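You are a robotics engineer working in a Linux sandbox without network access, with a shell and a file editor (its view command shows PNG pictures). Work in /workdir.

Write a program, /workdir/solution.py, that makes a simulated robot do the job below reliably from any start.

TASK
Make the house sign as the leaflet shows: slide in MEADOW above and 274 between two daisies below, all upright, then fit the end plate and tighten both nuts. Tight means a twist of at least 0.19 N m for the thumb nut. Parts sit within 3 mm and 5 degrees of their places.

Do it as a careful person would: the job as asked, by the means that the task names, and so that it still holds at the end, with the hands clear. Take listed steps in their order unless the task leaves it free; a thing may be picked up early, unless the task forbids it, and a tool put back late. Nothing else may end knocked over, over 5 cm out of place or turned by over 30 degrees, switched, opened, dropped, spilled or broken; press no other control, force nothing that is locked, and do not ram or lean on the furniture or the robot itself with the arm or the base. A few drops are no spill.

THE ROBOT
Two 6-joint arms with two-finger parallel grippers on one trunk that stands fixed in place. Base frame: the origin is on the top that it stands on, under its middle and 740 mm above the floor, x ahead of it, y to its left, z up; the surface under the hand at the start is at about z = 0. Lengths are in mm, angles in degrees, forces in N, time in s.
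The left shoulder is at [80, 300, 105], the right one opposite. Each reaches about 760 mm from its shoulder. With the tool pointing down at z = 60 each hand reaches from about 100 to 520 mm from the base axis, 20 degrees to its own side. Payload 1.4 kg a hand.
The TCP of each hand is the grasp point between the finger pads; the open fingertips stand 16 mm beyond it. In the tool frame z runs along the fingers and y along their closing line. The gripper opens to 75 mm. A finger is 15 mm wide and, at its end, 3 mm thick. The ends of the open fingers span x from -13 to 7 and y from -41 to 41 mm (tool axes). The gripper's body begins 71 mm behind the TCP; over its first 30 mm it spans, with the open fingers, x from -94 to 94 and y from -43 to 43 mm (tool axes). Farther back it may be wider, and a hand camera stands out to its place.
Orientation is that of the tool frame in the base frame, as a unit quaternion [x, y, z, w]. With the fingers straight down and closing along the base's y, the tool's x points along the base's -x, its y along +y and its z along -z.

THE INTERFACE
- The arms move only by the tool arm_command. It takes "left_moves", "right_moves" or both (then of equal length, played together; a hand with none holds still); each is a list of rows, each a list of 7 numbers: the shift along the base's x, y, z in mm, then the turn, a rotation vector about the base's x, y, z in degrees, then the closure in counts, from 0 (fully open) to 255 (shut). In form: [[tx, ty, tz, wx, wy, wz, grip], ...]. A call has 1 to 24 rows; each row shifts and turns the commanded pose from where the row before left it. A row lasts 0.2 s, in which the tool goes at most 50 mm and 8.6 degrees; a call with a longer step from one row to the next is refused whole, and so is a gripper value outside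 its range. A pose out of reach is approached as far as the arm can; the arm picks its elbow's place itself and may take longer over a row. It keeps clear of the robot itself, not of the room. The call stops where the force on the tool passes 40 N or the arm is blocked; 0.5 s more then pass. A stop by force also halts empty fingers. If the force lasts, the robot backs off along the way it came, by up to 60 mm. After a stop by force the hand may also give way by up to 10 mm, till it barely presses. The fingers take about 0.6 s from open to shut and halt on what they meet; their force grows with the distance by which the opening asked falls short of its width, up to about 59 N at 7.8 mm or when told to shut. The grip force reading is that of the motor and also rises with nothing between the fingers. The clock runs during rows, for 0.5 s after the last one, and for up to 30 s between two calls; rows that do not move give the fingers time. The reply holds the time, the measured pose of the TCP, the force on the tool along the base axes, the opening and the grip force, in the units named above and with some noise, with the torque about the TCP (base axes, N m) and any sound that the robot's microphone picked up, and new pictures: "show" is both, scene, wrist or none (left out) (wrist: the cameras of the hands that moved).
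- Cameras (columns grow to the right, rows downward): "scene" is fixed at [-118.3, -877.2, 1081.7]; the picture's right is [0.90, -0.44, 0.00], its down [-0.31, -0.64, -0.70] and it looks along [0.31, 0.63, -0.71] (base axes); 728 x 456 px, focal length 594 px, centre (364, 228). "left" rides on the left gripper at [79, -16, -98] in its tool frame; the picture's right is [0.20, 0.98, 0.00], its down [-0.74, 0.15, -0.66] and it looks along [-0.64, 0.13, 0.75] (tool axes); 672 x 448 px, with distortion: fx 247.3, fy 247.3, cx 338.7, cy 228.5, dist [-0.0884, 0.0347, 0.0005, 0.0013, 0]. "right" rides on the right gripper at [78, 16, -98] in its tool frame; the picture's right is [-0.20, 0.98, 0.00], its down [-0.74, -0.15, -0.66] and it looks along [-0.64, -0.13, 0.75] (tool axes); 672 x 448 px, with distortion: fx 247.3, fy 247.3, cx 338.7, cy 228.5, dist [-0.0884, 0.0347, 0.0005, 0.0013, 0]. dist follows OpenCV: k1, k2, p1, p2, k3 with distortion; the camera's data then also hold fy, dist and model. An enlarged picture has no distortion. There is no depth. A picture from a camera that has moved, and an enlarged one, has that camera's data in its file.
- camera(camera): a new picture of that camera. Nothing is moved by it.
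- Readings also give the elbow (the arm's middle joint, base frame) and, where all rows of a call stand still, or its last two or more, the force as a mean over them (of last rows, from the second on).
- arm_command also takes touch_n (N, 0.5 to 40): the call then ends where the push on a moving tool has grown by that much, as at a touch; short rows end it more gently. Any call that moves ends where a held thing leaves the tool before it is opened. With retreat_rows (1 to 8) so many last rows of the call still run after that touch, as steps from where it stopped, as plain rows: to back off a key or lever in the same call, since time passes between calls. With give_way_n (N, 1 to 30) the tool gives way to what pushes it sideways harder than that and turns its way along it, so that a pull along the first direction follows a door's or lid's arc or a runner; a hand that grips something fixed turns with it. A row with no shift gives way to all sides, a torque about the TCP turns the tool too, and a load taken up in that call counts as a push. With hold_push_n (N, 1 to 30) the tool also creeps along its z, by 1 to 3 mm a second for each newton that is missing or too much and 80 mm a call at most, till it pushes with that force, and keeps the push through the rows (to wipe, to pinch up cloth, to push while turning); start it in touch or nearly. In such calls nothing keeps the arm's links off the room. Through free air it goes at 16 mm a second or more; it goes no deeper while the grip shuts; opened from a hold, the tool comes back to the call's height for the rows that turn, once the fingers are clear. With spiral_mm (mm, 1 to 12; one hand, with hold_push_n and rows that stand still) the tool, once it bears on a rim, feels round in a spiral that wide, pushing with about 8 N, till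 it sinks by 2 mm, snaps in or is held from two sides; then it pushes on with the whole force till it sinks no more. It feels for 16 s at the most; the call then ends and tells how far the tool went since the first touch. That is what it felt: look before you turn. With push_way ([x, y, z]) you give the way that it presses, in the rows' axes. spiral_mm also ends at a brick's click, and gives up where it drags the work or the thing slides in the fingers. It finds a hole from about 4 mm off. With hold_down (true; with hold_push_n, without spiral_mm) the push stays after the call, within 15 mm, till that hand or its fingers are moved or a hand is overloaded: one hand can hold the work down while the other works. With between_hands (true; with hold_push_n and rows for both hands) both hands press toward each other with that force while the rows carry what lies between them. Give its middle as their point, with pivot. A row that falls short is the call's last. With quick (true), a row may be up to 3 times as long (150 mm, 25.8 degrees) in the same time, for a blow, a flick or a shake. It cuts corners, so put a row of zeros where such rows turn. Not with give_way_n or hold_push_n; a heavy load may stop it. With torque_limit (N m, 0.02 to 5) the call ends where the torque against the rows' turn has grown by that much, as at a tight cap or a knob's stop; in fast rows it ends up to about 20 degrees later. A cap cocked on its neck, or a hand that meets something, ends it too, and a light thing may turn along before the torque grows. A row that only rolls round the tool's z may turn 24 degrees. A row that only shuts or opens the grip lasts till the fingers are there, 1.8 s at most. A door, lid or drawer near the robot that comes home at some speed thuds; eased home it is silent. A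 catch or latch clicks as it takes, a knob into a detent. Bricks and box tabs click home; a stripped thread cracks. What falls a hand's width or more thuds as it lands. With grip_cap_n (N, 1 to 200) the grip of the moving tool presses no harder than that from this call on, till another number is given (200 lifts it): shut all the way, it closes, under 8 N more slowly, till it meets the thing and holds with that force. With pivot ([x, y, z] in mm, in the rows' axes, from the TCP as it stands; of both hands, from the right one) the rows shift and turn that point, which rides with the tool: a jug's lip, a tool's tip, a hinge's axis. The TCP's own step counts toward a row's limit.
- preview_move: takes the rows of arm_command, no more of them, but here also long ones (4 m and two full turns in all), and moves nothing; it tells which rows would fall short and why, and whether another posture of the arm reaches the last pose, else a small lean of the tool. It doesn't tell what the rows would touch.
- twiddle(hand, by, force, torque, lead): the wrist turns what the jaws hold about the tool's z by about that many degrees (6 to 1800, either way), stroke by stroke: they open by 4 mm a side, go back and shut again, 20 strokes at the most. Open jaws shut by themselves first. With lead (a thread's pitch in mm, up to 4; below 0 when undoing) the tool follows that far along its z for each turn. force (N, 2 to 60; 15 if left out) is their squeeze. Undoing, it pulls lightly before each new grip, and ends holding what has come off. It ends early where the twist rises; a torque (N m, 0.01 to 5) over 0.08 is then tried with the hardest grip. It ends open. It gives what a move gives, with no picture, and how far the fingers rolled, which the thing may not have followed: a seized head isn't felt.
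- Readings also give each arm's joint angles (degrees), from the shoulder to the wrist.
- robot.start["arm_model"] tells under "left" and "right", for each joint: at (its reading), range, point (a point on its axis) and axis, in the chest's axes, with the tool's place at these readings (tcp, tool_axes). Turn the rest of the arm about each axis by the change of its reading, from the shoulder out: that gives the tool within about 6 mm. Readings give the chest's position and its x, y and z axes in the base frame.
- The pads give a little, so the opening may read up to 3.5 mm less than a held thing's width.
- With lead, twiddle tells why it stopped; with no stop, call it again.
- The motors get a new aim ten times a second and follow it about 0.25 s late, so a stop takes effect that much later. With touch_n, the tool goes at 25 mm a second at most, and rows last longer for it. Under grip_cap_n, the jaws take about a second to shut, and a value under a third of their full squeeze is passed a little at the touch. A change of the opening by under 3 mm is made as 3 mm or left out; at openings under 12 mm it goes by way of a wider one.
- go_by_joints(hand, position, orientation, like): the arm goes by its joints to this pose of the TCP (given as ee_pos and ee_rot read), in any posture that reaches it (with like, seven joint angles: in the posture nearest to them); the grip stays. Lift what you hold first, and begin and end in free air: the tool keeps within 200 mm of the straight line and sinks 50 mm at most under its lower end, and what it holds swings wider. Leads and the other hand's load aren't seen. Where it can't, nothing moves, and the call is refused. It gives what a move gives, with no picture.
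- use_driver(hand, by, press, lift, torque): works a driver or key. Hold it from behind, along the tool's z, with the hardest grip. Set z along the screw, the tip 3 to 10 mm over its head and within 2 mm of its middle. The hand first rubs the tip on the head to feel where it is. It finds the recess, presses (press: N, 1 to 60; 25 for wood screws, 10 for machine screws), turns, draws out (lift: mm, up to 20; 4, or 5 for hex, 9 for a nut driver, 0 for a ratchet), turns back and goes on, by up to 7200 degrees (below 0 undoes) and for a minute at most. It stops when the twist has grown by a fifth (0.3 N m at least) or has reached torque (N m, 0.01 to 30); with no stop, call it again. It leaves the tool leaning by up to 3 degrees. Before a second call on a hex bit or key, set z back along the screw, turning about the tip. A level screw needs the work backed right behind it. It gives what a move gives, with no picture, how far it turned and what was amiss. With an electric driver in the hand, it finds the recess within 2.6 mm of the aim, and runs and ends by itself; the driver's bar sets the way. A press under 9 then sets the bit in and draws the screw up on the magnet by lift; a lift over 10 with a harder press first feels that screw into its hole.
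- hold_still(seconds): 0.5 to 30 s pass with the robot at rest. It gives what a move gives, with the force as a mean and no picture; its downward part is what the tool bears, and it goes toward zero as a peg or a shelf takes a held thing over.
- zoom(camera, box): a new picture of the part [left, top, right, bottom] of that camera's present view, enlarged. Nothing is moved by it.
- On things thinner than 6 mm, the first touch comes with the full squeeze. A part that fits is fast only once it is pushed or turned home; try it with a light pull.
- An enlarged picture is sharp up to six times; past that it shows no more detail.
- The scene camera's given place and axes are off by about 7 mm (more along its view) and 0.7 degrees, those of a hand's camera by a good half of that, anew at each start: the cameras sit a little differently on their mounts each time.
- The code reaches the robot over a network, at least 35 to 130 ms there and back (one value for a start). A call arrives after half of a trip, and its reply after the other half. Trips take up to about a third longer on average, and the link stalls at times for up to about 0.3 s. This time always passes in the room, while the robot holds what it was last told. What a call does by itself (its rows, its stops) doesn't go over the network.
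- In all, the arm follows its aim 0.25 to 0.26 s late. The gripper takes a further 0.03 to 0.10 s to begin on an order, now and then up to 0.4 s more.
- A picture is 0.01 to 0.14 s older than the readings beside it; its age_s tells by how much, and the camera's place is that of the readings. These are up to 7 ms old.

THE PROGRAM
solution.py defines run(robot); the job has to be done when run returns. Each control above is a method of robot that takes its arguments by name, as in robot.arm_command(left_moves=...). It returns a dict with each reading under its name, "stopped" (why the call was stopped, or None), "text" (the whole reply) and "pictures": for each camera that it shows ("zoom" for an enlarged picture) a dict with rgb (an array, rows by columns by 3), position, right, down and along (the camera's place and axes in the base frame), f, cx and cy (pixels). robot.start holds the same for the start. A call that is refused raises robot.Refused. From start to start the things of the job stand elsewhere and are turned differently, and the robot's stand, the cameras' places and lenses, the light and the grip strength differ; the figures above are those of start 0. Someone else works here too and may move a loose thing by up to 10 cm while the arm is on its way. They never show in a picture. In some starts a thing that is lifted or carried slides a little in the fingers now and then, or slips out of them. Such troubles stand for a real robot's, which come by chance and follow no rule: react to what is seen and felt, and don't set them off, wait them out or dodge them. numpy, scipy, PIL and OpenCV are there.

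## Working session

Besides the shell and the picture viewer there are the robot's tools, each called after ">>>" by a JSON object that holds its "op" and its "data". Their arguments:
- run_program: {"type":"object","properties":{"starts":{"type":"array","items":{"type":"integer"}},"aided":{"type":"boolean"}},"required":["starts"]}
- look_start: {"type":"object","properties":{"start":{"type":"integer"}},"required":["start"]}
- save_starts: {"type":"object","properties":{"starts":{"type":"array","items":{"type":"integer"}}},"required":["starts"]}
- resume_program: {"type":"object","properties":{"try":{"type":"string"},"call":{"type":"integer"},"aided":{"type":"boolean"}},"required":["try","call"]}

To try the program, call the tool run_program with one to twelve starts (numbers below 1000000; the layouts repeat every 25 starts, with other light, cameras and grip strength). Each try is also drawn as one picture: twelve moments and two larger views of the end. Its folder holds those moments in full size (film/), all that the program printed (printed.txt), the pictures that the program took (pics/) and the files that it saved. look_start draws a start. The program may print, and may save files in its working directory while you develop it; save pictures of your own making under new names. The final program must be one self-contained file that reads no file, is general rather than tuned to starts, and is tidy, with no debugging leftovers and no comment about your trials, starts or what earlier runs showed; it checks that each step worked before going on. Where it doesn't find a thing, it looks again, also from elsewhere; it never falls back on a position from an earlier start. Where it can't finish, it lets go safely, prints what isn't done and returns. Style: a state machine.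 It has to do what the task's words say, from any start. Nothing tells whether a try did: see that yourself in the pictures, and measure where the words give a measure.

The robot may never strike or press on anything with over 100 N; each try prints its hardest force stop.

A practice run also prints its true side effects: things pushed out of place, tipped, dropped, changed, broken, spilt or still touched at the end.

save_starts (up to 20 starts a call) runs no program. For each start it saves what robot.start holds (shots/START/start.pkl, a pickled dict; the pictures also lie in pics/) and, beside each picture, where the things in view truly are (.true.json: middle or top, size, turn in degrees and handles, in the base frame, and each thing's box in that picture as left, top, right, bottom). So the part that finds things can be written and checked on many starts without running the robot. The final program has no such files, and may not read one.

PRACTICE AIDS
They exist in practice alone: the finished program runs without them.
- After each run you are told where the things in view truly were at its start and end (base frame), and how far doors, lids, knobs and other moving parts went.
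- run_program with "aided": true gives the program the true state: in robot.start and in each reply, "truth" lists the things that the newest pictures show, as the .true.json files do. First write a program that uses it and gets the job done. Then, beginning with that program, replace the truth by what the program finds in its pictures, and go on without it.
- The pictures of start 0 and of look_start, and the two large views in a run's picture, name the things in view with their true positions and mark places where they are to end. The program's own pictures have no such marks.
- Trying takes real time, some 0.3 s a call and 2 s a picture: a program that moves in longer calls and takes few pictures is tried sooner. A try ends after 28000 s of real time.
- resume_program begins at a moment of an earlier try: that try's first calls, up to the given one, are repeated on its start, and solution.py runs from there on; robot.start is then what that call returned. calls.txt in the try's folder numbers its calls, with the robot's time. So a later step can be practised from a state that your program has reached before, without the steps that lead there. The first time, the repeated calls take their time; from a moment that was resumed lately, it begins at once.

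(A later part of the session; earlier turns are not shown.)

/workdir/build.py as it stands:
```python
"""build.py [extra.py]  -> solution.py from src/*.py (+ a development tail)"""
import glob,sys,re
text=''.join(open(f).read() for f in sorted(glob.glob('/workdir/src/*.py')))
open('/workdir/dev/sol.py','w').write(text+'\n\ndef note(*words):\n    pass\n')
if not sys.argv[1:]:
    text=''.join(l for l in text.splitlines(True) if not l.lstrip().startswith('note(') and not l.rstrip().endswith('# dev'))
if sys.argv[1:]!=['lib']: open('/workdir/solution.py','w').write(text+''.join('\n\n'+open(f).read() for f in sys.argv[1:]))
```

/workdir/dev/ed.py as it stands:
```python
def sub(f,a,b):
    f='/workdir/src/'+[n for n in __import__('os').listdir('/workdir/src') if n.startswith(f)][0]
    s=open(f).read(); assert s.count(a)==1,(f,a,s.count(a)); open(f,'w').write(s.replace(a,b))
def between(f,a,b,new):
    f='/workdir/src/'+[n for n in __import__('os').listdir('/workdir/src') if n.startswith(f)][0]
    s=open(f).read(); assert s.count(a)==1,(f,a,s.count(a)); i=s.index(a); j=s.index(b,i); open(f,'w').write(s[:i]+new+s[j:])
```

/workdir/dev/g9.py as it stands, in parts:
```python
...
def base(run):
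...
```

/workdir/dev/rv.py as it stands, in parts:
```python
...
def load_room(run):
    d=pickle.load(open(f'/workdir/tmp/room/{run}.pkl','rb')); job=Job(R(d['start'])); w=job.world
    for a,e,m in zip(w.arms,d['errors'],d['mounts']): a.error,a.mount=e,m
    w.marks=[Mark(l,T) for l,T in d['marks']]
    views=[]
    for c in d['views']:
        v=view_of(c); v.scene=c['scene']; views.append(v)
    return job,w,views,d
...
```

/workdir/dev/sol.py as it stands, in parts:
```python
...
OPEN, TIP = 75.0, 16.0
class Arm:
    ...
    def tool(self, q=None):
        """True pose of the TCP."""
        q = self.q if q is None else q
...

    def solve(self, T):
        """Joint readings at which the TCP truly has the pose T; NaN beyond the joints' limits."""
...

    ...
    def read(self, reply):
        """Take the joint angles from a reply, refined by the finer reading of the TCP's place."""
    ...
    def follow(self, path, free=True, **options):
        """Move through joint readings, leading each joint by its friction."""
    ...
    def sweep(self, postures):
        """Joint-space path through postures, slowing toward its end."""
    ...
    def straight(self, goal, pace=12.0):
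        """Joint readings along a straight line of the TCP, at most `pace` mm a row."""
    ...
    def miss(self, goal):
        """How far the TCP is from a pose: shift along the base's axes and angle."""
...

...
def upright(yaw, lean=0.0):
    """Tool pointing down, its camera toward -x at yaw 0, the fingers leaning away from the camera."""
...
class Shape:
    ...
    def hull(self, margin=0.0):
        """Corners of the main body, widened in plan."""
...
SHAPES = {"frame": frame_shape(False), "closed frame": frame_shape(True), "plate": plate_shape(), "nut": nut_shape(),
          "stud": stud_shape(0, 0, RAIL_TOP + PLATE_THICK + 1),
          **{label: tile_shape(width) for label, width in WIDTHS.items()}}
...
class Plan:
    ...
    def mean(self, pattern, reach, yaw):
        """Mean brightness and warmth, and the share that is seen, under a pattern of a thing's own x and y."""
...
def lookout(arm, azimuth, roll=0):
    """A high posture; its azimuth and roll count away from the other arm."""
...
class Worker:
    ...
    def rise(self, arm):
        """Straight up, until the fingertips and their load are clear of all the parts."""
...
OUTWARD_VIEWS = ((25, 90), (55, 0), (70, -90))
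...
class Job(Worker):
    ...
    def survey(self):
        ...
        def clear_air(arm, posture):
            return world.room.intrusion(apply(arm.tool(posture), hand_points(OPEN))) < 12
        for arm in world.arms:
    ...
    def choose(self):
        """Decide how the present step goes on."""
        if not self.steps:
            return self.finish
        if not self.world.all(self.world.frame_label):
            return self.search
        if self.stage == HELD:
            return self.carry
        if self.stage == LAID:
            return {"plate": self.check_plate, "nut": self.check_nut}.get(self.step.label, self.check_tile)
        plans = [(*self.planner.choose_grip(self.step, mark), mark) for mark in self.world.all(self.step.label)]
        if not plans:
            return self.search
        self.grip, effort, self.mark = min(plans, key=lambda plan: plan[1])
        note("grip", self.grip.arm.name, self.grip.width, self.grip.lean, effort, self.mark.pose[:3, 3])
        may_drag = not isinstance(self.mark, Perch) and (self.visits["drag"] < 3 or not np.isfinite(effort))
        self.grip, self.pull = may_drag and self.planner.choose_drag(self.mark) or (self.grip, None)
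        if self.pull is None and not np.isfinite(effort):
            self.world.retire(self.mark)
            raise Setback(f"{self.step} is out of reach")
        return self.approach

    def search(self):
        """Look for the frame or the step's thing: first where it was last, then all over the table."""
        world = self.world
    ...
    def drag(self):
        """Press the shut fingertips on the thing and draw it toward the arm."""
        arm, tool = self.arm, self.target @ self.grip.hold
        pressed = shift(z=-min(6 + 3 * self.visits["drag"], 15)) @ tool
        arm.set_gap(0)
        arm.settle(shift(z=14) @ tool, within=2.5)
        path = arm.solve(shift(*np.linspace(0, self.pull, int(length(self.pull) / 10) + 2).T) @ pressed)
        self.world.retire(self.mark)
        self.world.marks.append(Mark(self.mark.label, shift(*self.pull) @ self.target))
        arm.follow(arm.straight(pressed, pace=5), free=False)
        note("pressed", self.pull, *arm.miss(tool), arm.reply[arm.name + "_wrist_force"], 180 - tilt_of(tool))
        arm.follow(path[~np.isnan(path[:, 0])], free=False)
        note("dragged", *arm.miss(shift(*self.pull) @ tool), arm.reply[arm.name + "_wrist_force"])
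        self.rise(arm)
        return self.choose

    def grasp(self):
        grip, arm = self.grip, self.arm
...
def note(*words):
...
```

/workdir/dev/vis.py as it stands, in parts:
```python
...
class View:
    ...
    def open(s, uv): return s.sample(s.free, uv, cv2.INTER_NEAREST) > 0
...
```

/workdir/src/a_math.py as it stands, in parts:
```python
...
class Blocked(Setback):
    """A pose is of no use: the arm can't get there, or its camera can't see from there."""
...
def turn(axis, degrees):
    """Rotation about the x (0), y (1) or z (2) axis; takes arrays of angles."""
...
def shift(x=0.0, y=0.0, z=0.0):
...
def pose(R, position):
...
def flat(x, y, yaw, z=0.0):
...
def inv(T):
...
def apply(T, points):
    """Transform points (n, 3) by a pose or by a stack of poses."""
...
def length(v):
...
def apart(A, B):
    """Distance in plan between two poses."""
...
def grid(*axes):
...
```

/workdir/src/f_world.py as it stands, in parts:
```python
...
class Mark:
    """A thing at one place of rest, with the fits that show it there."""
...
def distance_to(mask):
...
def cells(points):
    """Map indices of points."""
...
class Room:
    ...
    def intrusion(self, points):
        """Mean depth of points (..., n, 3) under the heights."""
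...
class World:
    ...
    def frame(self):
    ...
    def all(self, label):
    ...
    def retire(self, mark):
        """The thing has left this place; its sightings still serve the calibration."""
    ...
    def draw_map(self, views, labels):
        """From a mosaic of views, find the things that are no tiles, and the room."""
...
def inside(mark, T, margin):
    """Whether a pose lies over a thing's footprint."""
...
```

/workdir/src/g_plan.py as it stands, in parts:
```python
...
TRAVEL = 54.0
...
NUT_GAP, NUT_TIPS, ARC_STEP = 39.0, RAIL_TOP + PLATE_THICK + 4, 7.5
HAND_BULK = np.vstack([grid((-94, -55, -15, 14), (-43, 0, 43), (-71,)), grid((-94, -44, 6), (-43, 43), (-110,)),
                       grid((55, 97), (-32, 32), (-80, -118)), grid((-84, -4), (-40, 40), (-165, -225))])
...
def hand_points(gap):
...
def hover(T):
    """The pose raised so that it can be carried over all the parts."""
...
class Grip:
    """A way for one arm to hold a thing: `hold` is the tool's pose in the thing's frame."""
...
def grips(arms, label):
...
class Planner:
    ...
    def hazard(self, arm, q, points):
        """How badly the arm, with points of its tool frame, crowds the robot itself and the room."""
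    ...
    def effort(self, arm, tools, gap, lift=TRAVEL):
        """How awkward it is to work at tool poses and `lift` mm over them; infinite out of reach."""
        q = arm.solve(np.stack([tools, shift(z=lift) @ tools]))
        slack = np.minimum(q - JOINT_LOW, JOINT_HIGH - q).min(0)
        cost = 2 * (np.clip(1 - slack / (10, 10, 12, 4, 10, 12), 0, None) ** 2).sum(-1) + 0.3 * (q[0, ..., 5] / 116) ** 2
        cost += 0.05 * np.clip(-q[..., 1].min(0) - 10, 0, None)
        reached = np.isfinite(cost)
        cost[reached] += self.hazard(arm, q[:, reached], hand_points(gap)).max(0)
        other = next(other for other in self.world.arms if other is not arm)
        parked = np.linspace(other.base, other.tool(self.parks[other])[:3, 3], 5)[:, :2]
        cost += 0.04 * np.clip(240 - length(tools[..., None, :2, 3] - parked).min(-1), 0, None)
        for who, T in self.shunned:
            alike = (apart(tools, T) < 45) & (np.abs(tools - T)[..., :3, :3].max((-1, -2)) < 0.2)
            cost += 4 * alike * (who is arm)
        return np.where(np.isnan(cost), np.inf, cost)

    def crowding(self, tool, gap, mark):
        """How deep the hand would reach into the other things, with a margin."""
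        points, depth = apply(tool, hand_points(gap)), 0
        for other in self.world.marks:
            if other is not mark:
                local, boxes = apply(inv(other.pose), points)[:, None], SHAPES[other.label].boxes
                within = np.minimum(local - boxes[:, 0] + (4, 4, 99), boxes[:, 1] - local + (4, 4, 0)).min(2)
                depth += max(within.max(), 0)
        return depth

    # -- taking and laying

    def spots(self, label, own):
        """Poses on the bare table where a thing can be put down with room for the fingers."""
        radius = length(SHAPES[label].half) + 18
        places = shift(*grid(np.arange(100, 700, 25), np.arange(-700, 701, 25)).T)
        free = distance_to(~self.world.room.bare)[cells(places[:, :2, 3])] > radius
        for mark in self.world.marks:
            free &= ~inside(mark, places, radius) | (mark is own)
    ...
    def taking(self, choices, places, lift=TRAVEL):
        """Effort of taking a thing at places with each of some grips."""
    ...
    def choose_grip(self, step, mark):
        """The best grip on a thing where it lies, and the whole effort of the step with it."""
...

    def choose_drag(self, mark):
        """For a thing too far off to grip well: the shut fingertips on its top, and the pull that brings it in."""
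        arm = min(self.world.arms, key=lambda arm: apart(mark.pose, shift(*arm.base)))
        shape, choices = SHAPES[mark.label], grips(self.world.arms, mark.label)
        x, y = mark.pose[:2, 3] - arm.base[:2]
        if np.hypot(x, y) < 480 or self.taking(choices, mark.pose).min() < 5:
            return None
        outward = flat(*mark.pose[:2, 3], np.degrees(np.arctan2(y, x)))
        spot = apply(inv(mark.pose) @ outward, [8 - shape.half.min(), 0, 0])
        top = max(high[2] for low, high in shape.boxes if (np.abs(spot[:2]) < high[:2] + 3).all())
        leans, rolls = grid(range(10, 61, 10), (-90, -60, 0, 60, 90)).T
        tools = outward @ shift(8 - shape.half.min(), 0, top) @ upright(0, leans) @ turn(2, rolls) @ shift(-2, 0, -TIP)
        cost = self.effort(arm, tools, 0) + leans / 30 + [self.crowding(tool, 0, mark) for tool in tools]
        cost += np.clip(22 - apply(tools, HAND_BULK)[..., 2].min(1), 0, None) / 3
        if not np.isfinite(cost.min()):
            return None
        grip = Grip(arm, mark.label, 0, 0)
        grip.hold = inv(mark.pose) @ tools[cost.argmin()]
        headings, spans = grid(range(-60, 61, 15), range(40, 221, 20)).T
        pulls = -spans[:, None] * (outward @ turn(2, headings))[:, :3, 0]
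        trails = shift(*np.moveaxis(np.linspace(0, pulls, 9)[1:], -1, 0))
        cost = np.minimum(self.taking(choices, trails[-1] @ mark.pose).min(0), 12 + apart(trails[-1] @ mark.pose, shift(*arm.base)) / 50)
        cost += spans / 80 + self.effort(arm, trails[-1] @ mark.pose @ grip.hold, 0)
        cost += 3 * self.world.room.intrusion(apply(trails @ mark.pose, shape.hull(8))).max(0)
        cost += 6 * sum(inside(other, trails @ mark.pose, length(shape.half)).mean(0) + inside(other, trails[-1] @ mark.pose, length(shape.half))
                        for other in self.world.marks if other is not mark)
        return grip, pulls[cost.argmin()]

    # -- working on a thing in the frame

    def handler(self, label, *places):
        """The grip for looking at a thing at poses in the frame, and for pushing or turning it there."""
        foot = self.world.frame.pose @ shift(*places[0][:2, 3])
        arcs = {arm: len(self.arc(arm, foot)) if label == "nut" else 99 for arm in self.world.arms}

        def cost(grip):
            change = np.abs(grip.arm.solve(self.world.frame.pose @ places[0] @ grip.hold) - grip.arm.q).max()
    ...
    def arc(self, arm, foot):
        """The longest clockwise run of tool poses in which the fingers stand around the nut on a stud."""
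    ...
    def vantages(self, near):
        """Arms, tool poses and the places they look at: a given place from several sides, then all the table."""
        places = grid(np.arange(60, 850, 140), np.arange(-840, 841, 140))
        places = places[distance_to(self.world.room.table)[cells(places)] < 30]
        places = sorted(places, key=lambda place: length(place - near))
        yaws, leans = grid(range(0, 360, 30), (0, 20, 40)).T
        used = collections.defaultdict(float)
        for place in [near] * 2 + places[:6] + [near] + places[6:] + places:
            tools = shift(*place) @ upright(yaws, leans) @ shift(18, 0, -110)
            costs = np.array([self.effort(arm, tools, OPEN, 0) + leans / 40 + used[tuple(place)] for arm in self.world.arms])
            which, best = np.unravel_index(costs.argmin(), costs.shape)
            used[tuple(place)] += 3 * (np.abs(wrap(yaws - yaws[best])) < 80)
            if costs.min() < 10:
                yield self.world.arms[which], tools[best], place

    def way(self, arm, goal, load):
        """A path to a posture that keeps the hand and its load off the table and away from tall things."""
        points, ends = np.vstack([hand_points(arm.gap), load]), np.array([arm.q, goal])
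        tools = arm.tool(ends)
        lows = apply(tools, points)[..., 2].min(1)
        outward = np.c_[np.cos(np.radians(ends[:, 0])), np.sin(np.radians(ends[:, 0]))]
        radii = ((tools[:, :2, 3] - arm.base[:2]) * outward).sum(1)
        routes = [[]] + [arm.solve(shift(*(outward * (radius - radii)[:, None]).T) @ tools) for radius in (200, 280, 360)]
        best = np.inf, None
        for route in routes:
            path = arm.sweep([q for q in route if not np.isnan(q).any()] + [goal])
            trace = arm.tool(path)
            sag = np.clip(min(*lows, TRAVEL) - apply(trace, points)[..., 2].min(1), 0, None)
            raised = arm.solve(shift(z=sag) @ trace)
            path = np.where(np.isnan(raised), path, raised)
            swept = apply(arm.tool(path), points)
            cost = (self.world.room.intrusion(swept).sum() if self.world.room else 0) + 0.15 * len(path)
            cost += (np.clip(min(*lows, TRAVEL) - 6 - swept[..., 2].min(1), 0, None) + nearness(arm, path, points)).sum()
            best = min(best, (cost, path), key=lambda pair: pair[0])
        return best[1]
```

```bash
cd /workdir/dev && python - <<'E'
from ed import *
sub('g','''        reached = np.isfinite(cost)
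        cost[reached] += self.hazard(arm, q[:, reached], hand_points(gap)).max(0)
''','''        cost += self.hazard(arm, np.nan_to_num(q), hand_points(gap)).max(0)
''')
s=open('../src/g_plan.py').read()
a=s.index('    def way(self, arm, goal, load):')
s=s[:a]+'''    def routes(self, arm, ends):
        """Postures to pass between two others: none, drawn in toward the arm's foot, swung aside, or raised."""
        tools, outward = arm.tool(ends), turn(2, ends[:, 0])[:, :3, 0]
        radii = ((tools[:, :3, 3] - arm.base) * outward).sum(1)
        yield []
        for radius in (360, 280, 200):
            yield arm.solve(shift(*(outward * (radius - radii)[:, None]).T) @ tools)
        for swung in (ends + (swing, 0, 0, 0, 0, 0) for swing in (-15, 15, -30, 30)):
            yield from (swung[:1], swung[1:], swung)
        yield arm.solve(shift(z=120) @ tools)

    def way(self, arm, goal, load):
        """A path to a posture that keeps the arm and its load off the table and away from tall things."""
        points, ends = np.vstack([hand_points(arm.gap), load]), np.array([arm.q, goal])
        low = min(apply(arm.tool(ends), points)[..., 2].min(), TRAVEL)
        best = np.inf, None, None
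        for route in self.routes(arm, ends):
            path = arm.sweep([q for q in route if not np.isnan(q).any()] + [goal])
            trace = arm.tool(path)
            raised = arm.solve(shift(z=np.clip(low - apply(trace, points)[..., 2].min(1), 0, None)) @ trace)
            path = np.where(np.isnan(raised), path, raised)
            risk = self.hazard(arm, path, points) + np.clip(low - 6 - apply(arm.tool(path), points)[..., 2].min(1), 0, None)
            best = min(best, (risk.sum() + 0.08 * len(path), risk.max(), path), key=lambda entry: entry[0])
            if risk.sum() < 0.5:
                break
        if best[1] > self.hazard(arm, ends, points).max() + 20:
            raise Blocked(f"the {arm.name} arm has no free way")
        return best[2]
'''
open('../src/g_plan.py','w').write(s)
sub('g','''        places = places[distance_to(self.world.room.table)[cells(places)] < 30]
''','''        places = places[(distance_to(room.table) < 30)[cells(places)] & (room.afar[cells(places)] < 150)]
''')
sub('g','''        places = grid(np.arange(60, 850, 140), np.arange(-840, 841, 140))
''','''        room, places = self.world.room, grid(np.arange(60, 850, 140), np.arange(-840, 841, 140))
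''')
sub('g','''            costs = np.array([self.effort(arm, tools, OPEN, 0) + leans / 40 + used[tuple(place)] for arm in self.world.arms])
''','''            efforts = np.array([self.effort(arm, tools, OPEN, 0) for arm in self.world.arms])
            costs = np.where(efforts < 3.5, efforts + leans / 40 + used[tuple(place)], np.inf)
''')
sub('g','if costs.min() < 10:','if np.isfinite(costs.min()):')
between('g','    def choose_drag(self, mark):','    # -- working on a thing in the frame','''    def choose_drag(self, mark):
        """For a thing too far off to grip well: the shut fingertips on its top, and the pull that brings it in."""
        arm = min(self.world.arms, key=lambda arm: apart(mark.pose, shift(*arm.base)))
        shape, choices = SHAPES[mark.label], grips(self.world.arms, mark.label)
        x, y = mark.pose[:2, 3] - arm.base[:2]
        if np.hypot(x, y) < 480 or self.taking(choices, mark.pose).min() < 5:
            return None
        outward = flat(*mark.pose[:2, 3], np.degrees(np.arctan2(y, x)))
        spot = apply(inv(mark.pose) @ outward, [8 - shape.half.min(), 0, 0])
        top = max(high[2] for low, high in shape.boxes if (np.abs(spot[:2]) < high[:2] + 3).all())
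        headings, leans, rolls = grid(range(-60, 61, 15), range(10, 61, 10), range(-90, 91, 30)).T
        tools = (outward @ shift(8 - shape.half.min(), 0, top) @ upright(headings, leans) @ turn(2, rolls)
                 @ shift(-2, 0, -TIP))
        cost = self.effort(arm, tools, 0) + leans / 30 + np.abs(headings) / 60 + self.crowding(tools, 0, mark)
        cost += np.clip(22 - apply(tools, HAND_BULK)[..., 2].min(1), 0, None) / 3
        if not np.isfinite(cost.min()):
            return None
        grip = Grip(arm, mark.label, 0, 0)
        grip.hold = inv(mark.pose) @ tools[cost.argmin()]
        note("drag", arm.name, cost.min(), headings[cost.argmin()], leans[cost.argmin()], rolls[cost.argmin()])
        headings, spans = grid(range(-75, 76, 15), range(40, 221, 20)).T
        pulls = -spans[:, None] * (outward @ turn(2, headings))[:, :3, 0]
        trails = shift(*np.moveaxis(np.linspace(0, pulls, 9)[1:], -1, 0)) @ mark.pose
        cost = np.minimum(self.taking(choices, trails[-1]).min(0), 12 + apart(trails[-1], shift(*arm.base)) / 50)
        cost += spans / 120 + self.effort(arm, trails[1::2] @ grip.hold, 0).mean(0)
        cost += 3 * self.world.room.intrusion(apply(trails, shape.hull(8))).max(0)
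        for other in self.world.marks:
            met = inside(other, trails, length(shape.half)) & (other is not mark)
            cost += 6 * (met.mean(0) + met[-1])
        return grip, pulls[cost.argmin()]

''')
between('g','    def crowding(self, tool, gap, mark):','    # -- taking and laying','''    def crowding(self, tools, gap, mark):
        """How deep the hand would reach into the other things, with a margin."""
        points, depth = apply(tools, hand_points(gap)), 0
        for other in self.world.marks:
            if other is not mark:
                local, boxes = apply(inv(other.pose), points)[..., None, :], SHAPES[other.label].boxes
                within = np.minimum(local - boxes[:, 0] + (4, 4, 99), boxes[:, 1] - local + (4, 4, 0)).min(-1)
                depth += np.maximum(within.max((-1, -2)), 0)
        return depth

''')
sub('i','''        self.world.retire(self.mark)
        self.world.marks.append(Mark(self.mark.label, shift(*self.pull) @ self.target))
        arm.follow(arm.straight(pressed, pace=5), free=False)
''','''        arm.follow(arm.straight(pressed, pace=5), free=False)
        touched = arm.tool()
''')
sub('i','''        self.rise(arm)
        return self.choose

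    def grasp''','''        self.world.retire(self.mark)
        self.world.marks.append(Mark(self.mark.label, shift(*arm.miss(touched)[0]) @ self.target))
        self.rise(arm)
        return self.choose

    def grasp''')
sub('i','''            return world.room.intrusion(apply(arm.tool(posture), hand_points(OPEN))) < 12''','''            return self.planner.hazard(arm, posture, hand_points(OPEN)) < 3.5''')
E
cd ..; python build.py lib; cat > dev/off2.py <<'E'
"""offline planning on real room maps"""
from rv import *
import time
sol.note=lambda *a: out.append(str([x if isinstance(x,str) else round(float(x)) for x in a[1:]])) if a[0]=='drag' else None
for run in sys.argv[1:] or sorted(f[:-4] for f in __import__('os').listdir('/workdir/tmp/room')):
    job,w,views,d=load_room(run); w.draw_map(views,()); p=job.planner; del views; out=[]; t=time.time()
    for a in w.arms:
        az=[k for k in range(-10,51,10) if p.hazard(a,lookout(a,k),hand_points(OPEN))<3.5]; p.parks[a]=lookout(a,max(az)); out.append(f'park{max(az)} views {[round(float(p.hazard(a,lookout(a,*v),hand_points(OPEN)))) for v in OUTWARD_VIEWS]}')
    for st in job.steps:
        if not w.all(st.label): out.append(st.label+":-"); continue
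        (g,e),m=min(((p.choose_grip(st,m),m) for m in w.all(st.label)),key=lambda x:x[0][1]); dr=p.choose_drag(m); g=dr[0] if dr else g
        a=g.arm; q=a.solve(hover(m.pose)@g.hold); a.q=p.parks[a]; a.gap=75
        try: path=p.way(a,q,np.zeros((0,3))); hz=p.hazard(a,path,hand_points(75)).max()
        except Blocked: hz=99
        hq=p.hazard(a,a.solve(m.pose@g.hold),hand_points(0 if dr else g.gap))
        out.append(st.label[0]+f':{e:.0f}'+(f'[hz {hq:.0f} way {hz:.0f}]' if max(hz,hq)>1.5 else '')+(f'(drag {dr[1][:2]} -> {p.choose_grip(st,Mark(m.label,shift(*dr[1])@m.pose))[1]:.0f})' if dr else ''))
        w.retire(m)
    for st in job.steps[-2:]:
        out.append('arc '+'/'.join(str(int(len(p.arc(a,w.frame.pose@shift(*st.laid[:2,3])))*ARC_STEP)) for a in w.arms))
    print(run,*out,f'vant {len(list(p.vantages(np.array([300,0.]))))}',f'{time.time()-t:.0f}s',flush=True)
E
cd dev; python off2.py
```

```text
022_start18 park50 views [0, 0, 6] park50 views [0, 0, 0] M:3 E:3 A:0 D:1 O:0 W:3 d:2 2:1 7:4 4:3 d:1 p:0 n:0 n:0 arc 45/247 arc 240/247 vant 59 25s
022_start2 park50 views [0, 0, 11] park50 views [0, 0, 0] M:0 E:5 A:0 D:3 O:6 W:1 d:0 2:0 7:5[hz 2 way 0] 4:0 d:0 p:0 n:3 n:4 arc 60/240 arc 247/247 vant 61 23s
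024_start0 park30 views [2, 26, 40] park50 views [0, 0, 0] M:1 E:4 A:0 D:3 O:0 W:0 d:0 2:0 7:- 4:1 d:3 plate:- n:0 n:0 arc 112/247 arc 120/247 vant 55 20s
024_start12 park10 views [38, 52, 58] park-10 views [86, 84, 91] M:0 E:7 ['right', 1, 0, 30, -90] A:inf(drag [-56.2 -21.1] -> 4) D:3 ['left', 2, 0, 50, -90] O:inf(drag [-116.8   27.3] -> 5) W:3 d:2 2:1 ['right', 29, -30, 50, 30] 7:inf[hz 17 way 20](drag [-90.  155.9] -> 7) 4:8 ['left', 5, 0, 60, 90] d:inf(drag [-185.    75.9] -> 5) p:10 n:3 n:5 arc 247/0 arc 240/0 vant 45 29s
024_start5 park50 views [0, 0, 0] park50 views [0, 0, 0] M:3 E:11[hz 10 way 9] A:3 D:0 O:0 W:0 d:0 2:3 7:3 4:3 d:4[hz 3 way 0] p:0 n:1 n:1 arc 240/60 arc 247/240 vant 59 15s
026_start101 park50 views [0, 0, 0] park50 views [0, 0, 0] M:1 E:0 A:3 D:0 O:0 W:7 d:1 2:0 7:0 4:4 d:4 p:0 n:1 n:0 arc 247/0 arc 255/52 vant 57 12s
026_start103 park50 views [0, 0, 0] park50 views [0, 0, 0] M:4 E:3 A:4 D:3 O:1 W:1 d:0 2:3 7:0 4:5 d:3 p:0 n:0 n:5 arc 255/0 arc 247/0 vant 61 18s
026_start104 park50 views [0, 0, 0] park50 views [0, 0, 0] M:1 E:3 A:4 D:4 O:0 W:3 d:6 2:5 7:5 4:2 ['left', 1, 0, 30, -60] d:inf(drag [-55.6 -22.6] -> 6) p:0 n:1 n:2 arc 247/0 arc 60/0 vant 59 12s
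026_start106 park30 views [1, 24, 43] park50 views [0, 0, 0] M:2 E:1 A:1 D:3 O:1 W:2 d:0 2:3 7:3 4:3 d:3 p:0 n:0 n:0 arc 105/90 arc 120/112 vant 63 12s
026_start107 park30 views [2, 24, 44] park50 views [0, 0, 0] M:1 E:5 A:4 D:1 O:7[hz 2 way 0] W:1 d:1 2:3 7:3 4:5 d:3 p:3 n:1 n:1 arc 97/90 arc 75/37 vant 61 13s
026_start108 park50 views [0, 0, 0] park50 views [0, 0, 0] M:0 E:3 A:3 D:3 O:3[hz 2 way 11] W:0 d:0 2:3 7:1 4:0 d:0 p:0 n:2 nut:- arc 247/22 arc 247/240 vant 53 9s
```

```bash
cd /workdir; ls; wc -l src/*.py; ls runs | tail -5
```

```text
build.py
dev
pics
runs
shots
solution.py
src
start0
tmp
   107 src/a_math.py
   234 src/b_arm.py
   164 src/c_shapes.py
   177 src/d_view.py
   269 src/e_find.py
   348 src/f_world.py
   293 src/g_plan.py
   179 src/h_work.py
   400 src/i_job.py
  2171 total
026_start103
026_start104
026_start106
026_start107
026_start108
```

```bash
cd /workdir; cat src/f_world.py
```

```text
# ---------------------------------------------------------------- what is known of the table

SYMMETRY = {"plate": 180, "nut": 0.001}
CELL = 5.0
MAP_X, MAP_Y = np.arange(-150, 850, CELL), np.arange(-900, 900, CELL)


def motions(T):
    """The six small motions of a frame, as rows of shift, spin and a point on the spin's axis."""
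    return np.c_[np.kron(np.eye(2), T[:3, :3].T), np.tile(T[:3, 3], (6, 1))]


def felt_at(T, rows):
    """The twists that such motions give to a pose, as columns."""
    shifts = rows[:, :3] + np.cross(np.radians(rows[:, 3:6]), T[:3, 3] - rows[:, 6:])
    return np.c_[shifts @ T[:3, :3], rows[:, 3:6] @ T[:3, :3]].T


class HandEye:
    """A hand camera at the moment of one picture."""
    UNSTEADY = np.array([1, 1, 1, 0.2, 0.2, 0.2])

    def __init__(self, arm):
        self.owner, self.q, self.terms, self.known_for = arm, arm.q, arm.error_terms(arm.q), None

    def camera(self):
        arm = self.owner
        if self.known_for is not arm.error:
            links = arm.footing() @ arm.chain(self.q + (self.terms * arm.error[:18].reshape(3, 6)).sum(0))
            tool = links[-1] @ twist(arm.error[18:24])
            joints = np.tile([motions(link)[3 + axis] for link, axis in zip(links, JOINT_AXES)], (3, 1))
            joints[:, 3:6] *= self.terms.reshape(18, 1)
            self.motions = np.vstack([joints, motions(tool), motions(shift(*arm.base))])
            self.pose, self.known_for = tool @ arm.mount, arm.error
        return self.pose


class SceneEye:
    """The fixed camera, with the error of its given pose."""
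    UNSTEADY = np.array([1, 1, 3, 0.05, 0.05, 0.05])
    ERROR_MEAN, ERROR_SPREAD = np.zeros(6), np.array([6, 6, 12, 0.6, 0.6, 0.6])

    def __init__(self, picture):
        axes = Rotation.from_matrix(np.c_[picture["right"], picture["down"], picture["along"]]).as_matrix()
        self.given, self.error, self.owner = pose(axes, picture["position"]), np.zeros(6), self
        self.motions = motions(self.given)

    def camera(self):
        return self.given @ twist(self.error)


class Mark:
    """A thing at one place of rest, with the fits that show it there."""

    def __init__(self, label, T):
        self.label, self.pose, self.sightings = label, flat(T[0, 3], T[1, 3], yaw_of(T)), []

    def facing(self, T):
        """Of the poses that look alike, the one nearest to T."""
        period = SYMMETRY.get(self.label, 360)
        return self.pose @ turn(2, period * np.round((yaw_of(T) - yaw_of(self.pose)) / period))

    def matches(self, T, within):
        return apart(self.pose, T) < within and abs(wrap(yaw_of(T) - yaw_of(self.facing(T)))) < 3 + within / 4

    def add(self, fit):
        wobble = felt_at(fit.pose, motions(fit.eye.camera())) * fit.eye.UNSTEADY
        floor = np.array([0.3, 0.3, 0.3 + 0.004 * length(fit.in_camera[:3, 3]), 0.3, 0.3, 0.1])
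        spread = inv(fit.information + 1e-4 * np.eye(6)) + wobble @ wobble.T + np.diag(floor ** 2)
        self.sightings = self.sightings[:20] + self.sightings[20:][-50:] + [(fit, inv(spread))]


class Perch(Mark):
    """A thing that lies on top of something or leans on it; it is of no use for the calibration."""

    def __init__(self, label, T):
        super().__init__(label, T)
        self.pose = T

    def add(self, fit):
        self.pose = fit.pose


def calibrate(owners, marks, rounds):
    """Adjust the errors of the arms and of the scene camera, and the marks, until all sightings agree."""
    edges = np.cumsum([0] + [len(owner.error) for owner in owners])
    parts, n = {owner: slice(a, b) for owner, a, b in zip(owners, edges, edges[1:])}, edges[-1]
    stiffness = np.concatenate([owner.ERROR_SPREAD for owner in owners]) ** -2.0
    for _ in range(rounds):
        A, followers = np.diag(stiffness), []
        b = stiffness * np.concatenate([owner.ERROR_MEAN - owner.error for owner in owners])
        for mark in marks:
            N, g = np.diag(np.r_[np.zeros(n), [1e-6] * 3]), np.zeros(n + 3)
            for fit, weight in mark.sightings:
                eye, seen = fit.eye, fit.pose
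                T = mark.facing(seen)
                residual, J = untwist(inv(T) @ seen), np.zeros((6, n + 3))
                J[:, parts[eye.owner]] = felt_at(T, eye.motions)
                J[:2, n:n + 2], J[5, n + 2] = -T[:2, :2].T, -1
                weighted = J.T @ weight / (1 + residual @ weight @ residual / 12)
                N, g = N + weighted @ J, g - weighted @ residual
            K = np.linalg.solve(N[n:, n:], np.c_[N[n:, :n], g[n:]])
            A, b = A + N[:n, :n] - N[:n, n:] @ K[:, :n], b + g[:n] - N[:n, n:] @ K[:, n]
            followers.append(K)
        step = np.linalg.solve(A, b)
        for owner in owners:
            owner.error = owner.error + step[parts[owner]]
        for mark, K in zip(marks, followers):
            dx, dy, dyaw = K[:, n] - K[:, :n] @ step
            mark.pose = shift(dx, dy) @ mark.pose @ turn(2, dyaw)


def disc(radius):
    size = 2 * round(radius / CELL) + 1
    return cv2.getStructuringElement(cv2.MORPH_ELLIPSE, (size, size))


def distance_to(mask):
    return CELL * cv2.distanceTransform(np.uint8(~mask), cv2.DIST_L2, cv2.DIST_MASK_PRECISE)


def cells(points):
    """Map indices of points."""
    return tuple(np.clip(np.round((points[..., k] - axis[0]) / CELL), 0, len(axis) - 1).astype(int)
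                 for k, axis in enumerate((MAP_X, MAP_Y)))


def footprint(T, half):
    local = (np.dstack(np.meshgrid(MAP_X, MAP_Y, indexing="ij")) - T[:2, 3]) @ levelled(T)[:2, :2]
    return (np.abs(local) < half).all(-1)


def mosaic(views, bare):
    """The table from above with colours counted from those of the `bare` cells, and where it is wood."""
    looks, wood = np.zeros((2, *bare.shape), np.float32)
    total = np.zeros((*bare.shape, 3), np.float32)
    for view in views:
        colour, seen = view.plan(inv(view.camera), MAP_X, MAP_Y)
        slant = np.hypot(MAP_X[:, None] - view.camera[0, 3], MAP_Y - view.camera[1, 3]) / view.camera[2, 3]
        seen &= slant < 2.4
        if (seen & bare).sum() > 150:
            colour[..., 2] += colour[..., 1] / 2
            colour -= np.median(colour[seen & bare], 0)
            weight = seen * (1 + slant ** 2) ** -1.5
            looks += weight
            total += weight[..., None] * np.clip(colour, -0.6, 0.6)
            wood += weight * ((np.abs(colour[..., 2] - 0.05) < 0.125) & (np.abs(colour[..., 0] + 0.12) < 0.58))
    plan = Plan(total / np.maximum(looks, 1e-6)[..., None], looks > 0, MAP_X, MAP_Y)
    return plan, cv2.medianBlur(np.uint8(wood > 0.35 * looks), 3) > 0


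def morph(mask, operation, radius):
    return cv2.morphologyEx(np.uint8(mask), operation, disc(radius)) > 0


def larger(mask, area):
    """The connected parts of a mask that cover more than an area."""
    _, parts, sizes, _ = cv2.connectedComponentsWithStats(np.uint8(mask))
    return mask & (sizes[parts, cv2.CC_STAT_AREA] * CELL ** 2 > area)


class Room:
    """Where the table is bare, and how high all that is not part of the job may stand.

    `heights` rise wherever no table is seen; `boards` holds the light things that lean away from the parts."""

    def __init__(self, plan, wood, world):
        arms, marks, things = world.arms, world.marks, world.covered(14)
        chest = np.mean([arm.base for arm in arms], 0)
        feet = np.any([footprint(shift(*place), half) for place, half in
                       [(chest, (70, 60))] + [(arm.footing()[:3, 3] + arm.base, (50, 110)) for arm in arms]], 0)
        stand = footprint(shift(chest[0] - 30, chest[1]), (110, 330)) | feet
        parts = cv2.connectedComponents(np.uint8(morph(wood | things, cv2.MORPH_OPEN, 12)))[1]
        table = np.isin(parts, parts[things]) & (parts > 0)
        tall = morph(larger(~table & ~stand, 12000), cv2.MORPH_CLOSE, 30) & ~things & ~stand
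        depth = distance_to(~tall) - distance_to(tall)
        self.heights = np.maximum(np.minimum(3 * (depth + 30), 12 * (depth + 6)), 10 * (~table & ~stand))
        among = np.zeros(wood.shape, np.uint8)
        places = np.c_[cells(np.array([mark.pose[:2, 3] for mark in marks]))[::-1]]
        cv2.fillConvexPoly(among, cv2.convexHull(places.astype(np.int32)), 1)
        self.table, self.afar = table, distance_to(among > 0)
        self.bare = table & ~feet & (self.heights < 1) & (self.afar < 45)
        light = plan.seen & (cv2.GaussianBlur(plan.colour[..., 0], (0, 0), 3) > -0.45)
        self.boards = self.slopes(tall & morph(larger(morph(tall & light, cv2.MORPH_OPEN, 30), 30000), cv2.MORPH_CLOSE, 80))

    def slopes(self, mask):
        """Heights that rise over a mask, away from its edge that is nearest to the parts."""
        weights = np.exp(-self.afar / 40)
        away = np.array([(slope * weights).sum() for slope in np.gradient(np.float32(mask))]) + 1e-9
        behind, heights = mask, 15.0 * mask
        for step in np.arange(1, 30)[:, None] * away / length(away):
            behind = behind & ndimage.shift(mask, step, order=0, mode="nearest")
            heights += 2.1 * CELL * behind
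        return cv2.dilate(heights, disc(10))

    def intrusion(self, points):
        """Mean depth of points (..., n, 3) under the heights."""
        return np.clip(self.heights[cells(points)] - np.maximum(points[..., 2], 0), 0, 200).mean(-1)

    def collision(self, points):
        """Greatest depth of points (..., n, 3) in the boards."""
        return np.maximum(self.boards[cells(points)] - np.maximum(points[..., 2], 0), 0).max(-1)


# How far a pose may differ from the expected one, along and about the thing's own axes.
ROUGH, LEVEL, NEAR, ASKEW = (10, 10, 25, 3, 3, 8), (10, 10, 8, 1.5, 1.5, 5), (8, 8, 4, 1, 1, 8), (8, 8, 10, 15, 15, 8)
STEADY, IN_CHANNEL = (5, 5, 2, 0.4, 0.4, 2), (8, 1.5, 0.5, 0.5, 0.5, 3)
ON_STUD, ON_STUDS = (1, 1, 5, 1, 1, 1), (1, 1, 5, 3, 8, 1)


class World:
    """The arms, the cameras, and the marks of all things that have been found."""

    def __init__(self, robot):
        self.robot, self.arms = robot, [Arm(robot, "left"), Arm(robot, "right")]
        self.scene = SceneEye(robot.start["pictures"]["scene"])
        self.marks, self.former, self.last_seen = [], [], {}
        self.frame_label, self.room = "frame", None
        self.lenses = {arm: View(robot.start["pictures"][arm.name], None) for arm in self.arms}

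    def look(self, arm=None, box=None):
        """A new view of a hand camera or of the scene camera, whole or a box of it enlarged."""
        name = arm.name if arm else "scene"
        reply = self.robot.camera(camera=name) if box is None else self.robot.zoom(camera=name, box=box)
        picture = reply["pictures"][name if box is None else "zoom"]
        if not arm:
            return View(picture, self.scene)
        view = View(picture, HandEye(arm))
        hide_hand(view, arm.mount, arm.gap)
        return view

    def look_around(self, arm, label, place):
        """Fits of the things of a kind around a place, on the table or on top of others."""
        is_frame = label == self.frame_label
        for x, y, reach in [(0, 0, 140 + length(SHAPES[label].half)), *grid((-60, 60), (-60, 60), [90])]:
            middle = place + (x, y)
            view = self.close_up(arm, apply(shift(*middle), corners(box(-reach, reach, -reach, reach, 0, 20))))
            for base in (0,) if is_frame else (0, 18):
                fits = find(view, label, middle, reach, LEVEL if is_frame else ASKEW, base)
                note("around", view, fits, *[f"{fit.label} {fit.pose[:3, 3]}" for fit in fits])
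                yield from (fit for fit in fits if fit.label == label and fit.share > (0.82 if is_frame else 0))

    def find_mount(self, arm, wide, close):
        """Find the camera's place on the hand from views of the open fingers, and mask them anew."""
        for view in wide + close:
            view.free[:] = 1
        nominal = nominal_mount(arm.side)
        mounts = [untwist(inv(nominal) @ T) for T in (find_mount(view, arm.side) for view in wide) if T is not None]
        if not mounts:
            raise Setback(f"the {arm.name} camera does not show its fingers")
        arm.mount, arm.error = nominal @ twist(np.median(mounts, 0)), arm.error.copy()
        for view in wide + close:
            hide_hand(view, arm.mount, OPEN)

    def close_up(self, arm, points):
        """An enlarged view that holds some points, as far as the camera sees them."""
        lens = self.lenses[arm]
        uv = np.clip(lens.pixels(apply(inv(arm.tool() @ arm.mount), points)), 0, lens.size)
        half = np.clip((np.ptp(uv, axis=0) / lens.size).max(), 0.2, 0.9) * lens.size / 2
        middle = np.clip((uv.min(0) + uv.max(0)) / 2, half, lens.size - half)
        return self.look(arm, np.round(np.r_[middle - half, middle + half]).astype(int).tolist())

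    @property
    def frame(self):
        return self.all(self.frame_label)[0]

    def all(self, label):
        return sorted((mark for mark in self.marks if mark.label == label), key=lambda mark: -len(mark.sightings))

    def record(self, fit, within):
        """Add a fit to the mark that it matches, or else to a new one."""
        mark = next((mark for mark in self.all(fit.label) if mark.matches(fit.pose, within)), None)
        if mark is None:
            mark = Mark(fit.label, fit.pose)
            self.marks.append(mark)
        mark.add(fit)
        return mark

    def record_close(self, fit):
        """Record a fit that was made from near enough to tell whether the thing lies flat on the table."""
        if fit.pose[2, 3] > 6 or tilt_of(fit.pose) > 7:
            self.marks.append(Perch(fit.label, fit.pose))
        else:
            self.record(fit, 20)

    def retire(self, mark):
        """The thing has left this place; its sightings still serve the calibration."""
        if mark in self.marks:
            self.marks.remove(mark)
            self.last_seen[mark.label] = mark.pose
            self.former += [mark] * (len(mark.sightings) > 1)

    def close_frame(self):
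        """From now on the frame is known with its end plate."""
        frame = self.frame
        self.frame_label = frame.label = "closed frame"

    def calibrate(self, rounds=2):
        calibrate([*self.arms, self.scene], [mark for mark in self.marks + self.former if mark.sightings], rounds)

    def take_in_tiles(self, views):
        """Find the tiles in views, calibrating as they come, and sort the fits anew at the end."""
        for view in views:
            for fit in find(view, "M", view.camera[:2, 3], 2.4 * view.camera[2, 3], ROUGH):
                self.record(fit, 50)
            self.calibrate()
        fits = [fit for mark in self.marks if mark.label in WIDTHS for fit, _ in mark.sightings]
        self.marks = [mark for mark in self.marks if mark.label not in WIDTHS]
        for fit in sorted(fits, key=lambda fit: length(fit.in_camera[:3, 3])):
            if all(mark.matches(fit.pose, 35) for mark in self.marks if apart(mark.pose, fit.pose) < 35):
                self.record(fit, 35)
        self.calibrate(4)

    def covered(self, margin):
        return np.any([footprint(mark.pose, SHAPES[mark.label].half + margin) for mark in self.marks], 0)

    def take_in_others(self, plan, views, label, count):
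        """Mark the places on a plan that the views best bear out as a frame, a plate or a nut."""
        places = plan.without(self.covered(3)).spot(label)
        table = [[fit_thing(view, label, place, LEVEL) for place in places] for view in views]
        borne = [list(filter(None, fits)) for fits in zip(*table) if any(fit and fit.share > 0.82 for fit in fits)]
        for fits in sorted(borne, key=lambda fits: -sum(fit.share - 0.6 for fit in fits))[:count]:
            mark = Mark(label, max(fits, key=lambda fit: fit.count).pose)
            self.marks.append(mark)
            for fit in fits:
                if mark.matches(fit.pose, 20):
                    mark.add(fit)
        self.calibrate()

    def draw_map(self, views, labels):
        """From a mosaic of views, find the things that are no tiles, and the room."""
        tiles = [mark for mark in self.marks if mark.label in WIDTHS]
        if not tiles:
            raise Setback("no tile has been found")
        near, on = (np.any([footprint(tile.pose, reach) for tile in tiles], 0) for reach in (70, 40))
        plan, wood = mosaic(views, near & ~on)
        for label in labels:
            missing = (2 if label == "nut" else 1) - len(self.all(label))
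            if missing > 0:
                self.take_in_others(plan, views, label, missing)
        self.room = Room(plan, wood, self)


def inside(mark, T, margin):
    """Whether a pose lies over a thing's footprint."""
    return (np.abs((inv(levelled(mark.pose)) @ T)[..., :2, 3]) < SHAPES[mark.label].half + margin).all(-1)
```

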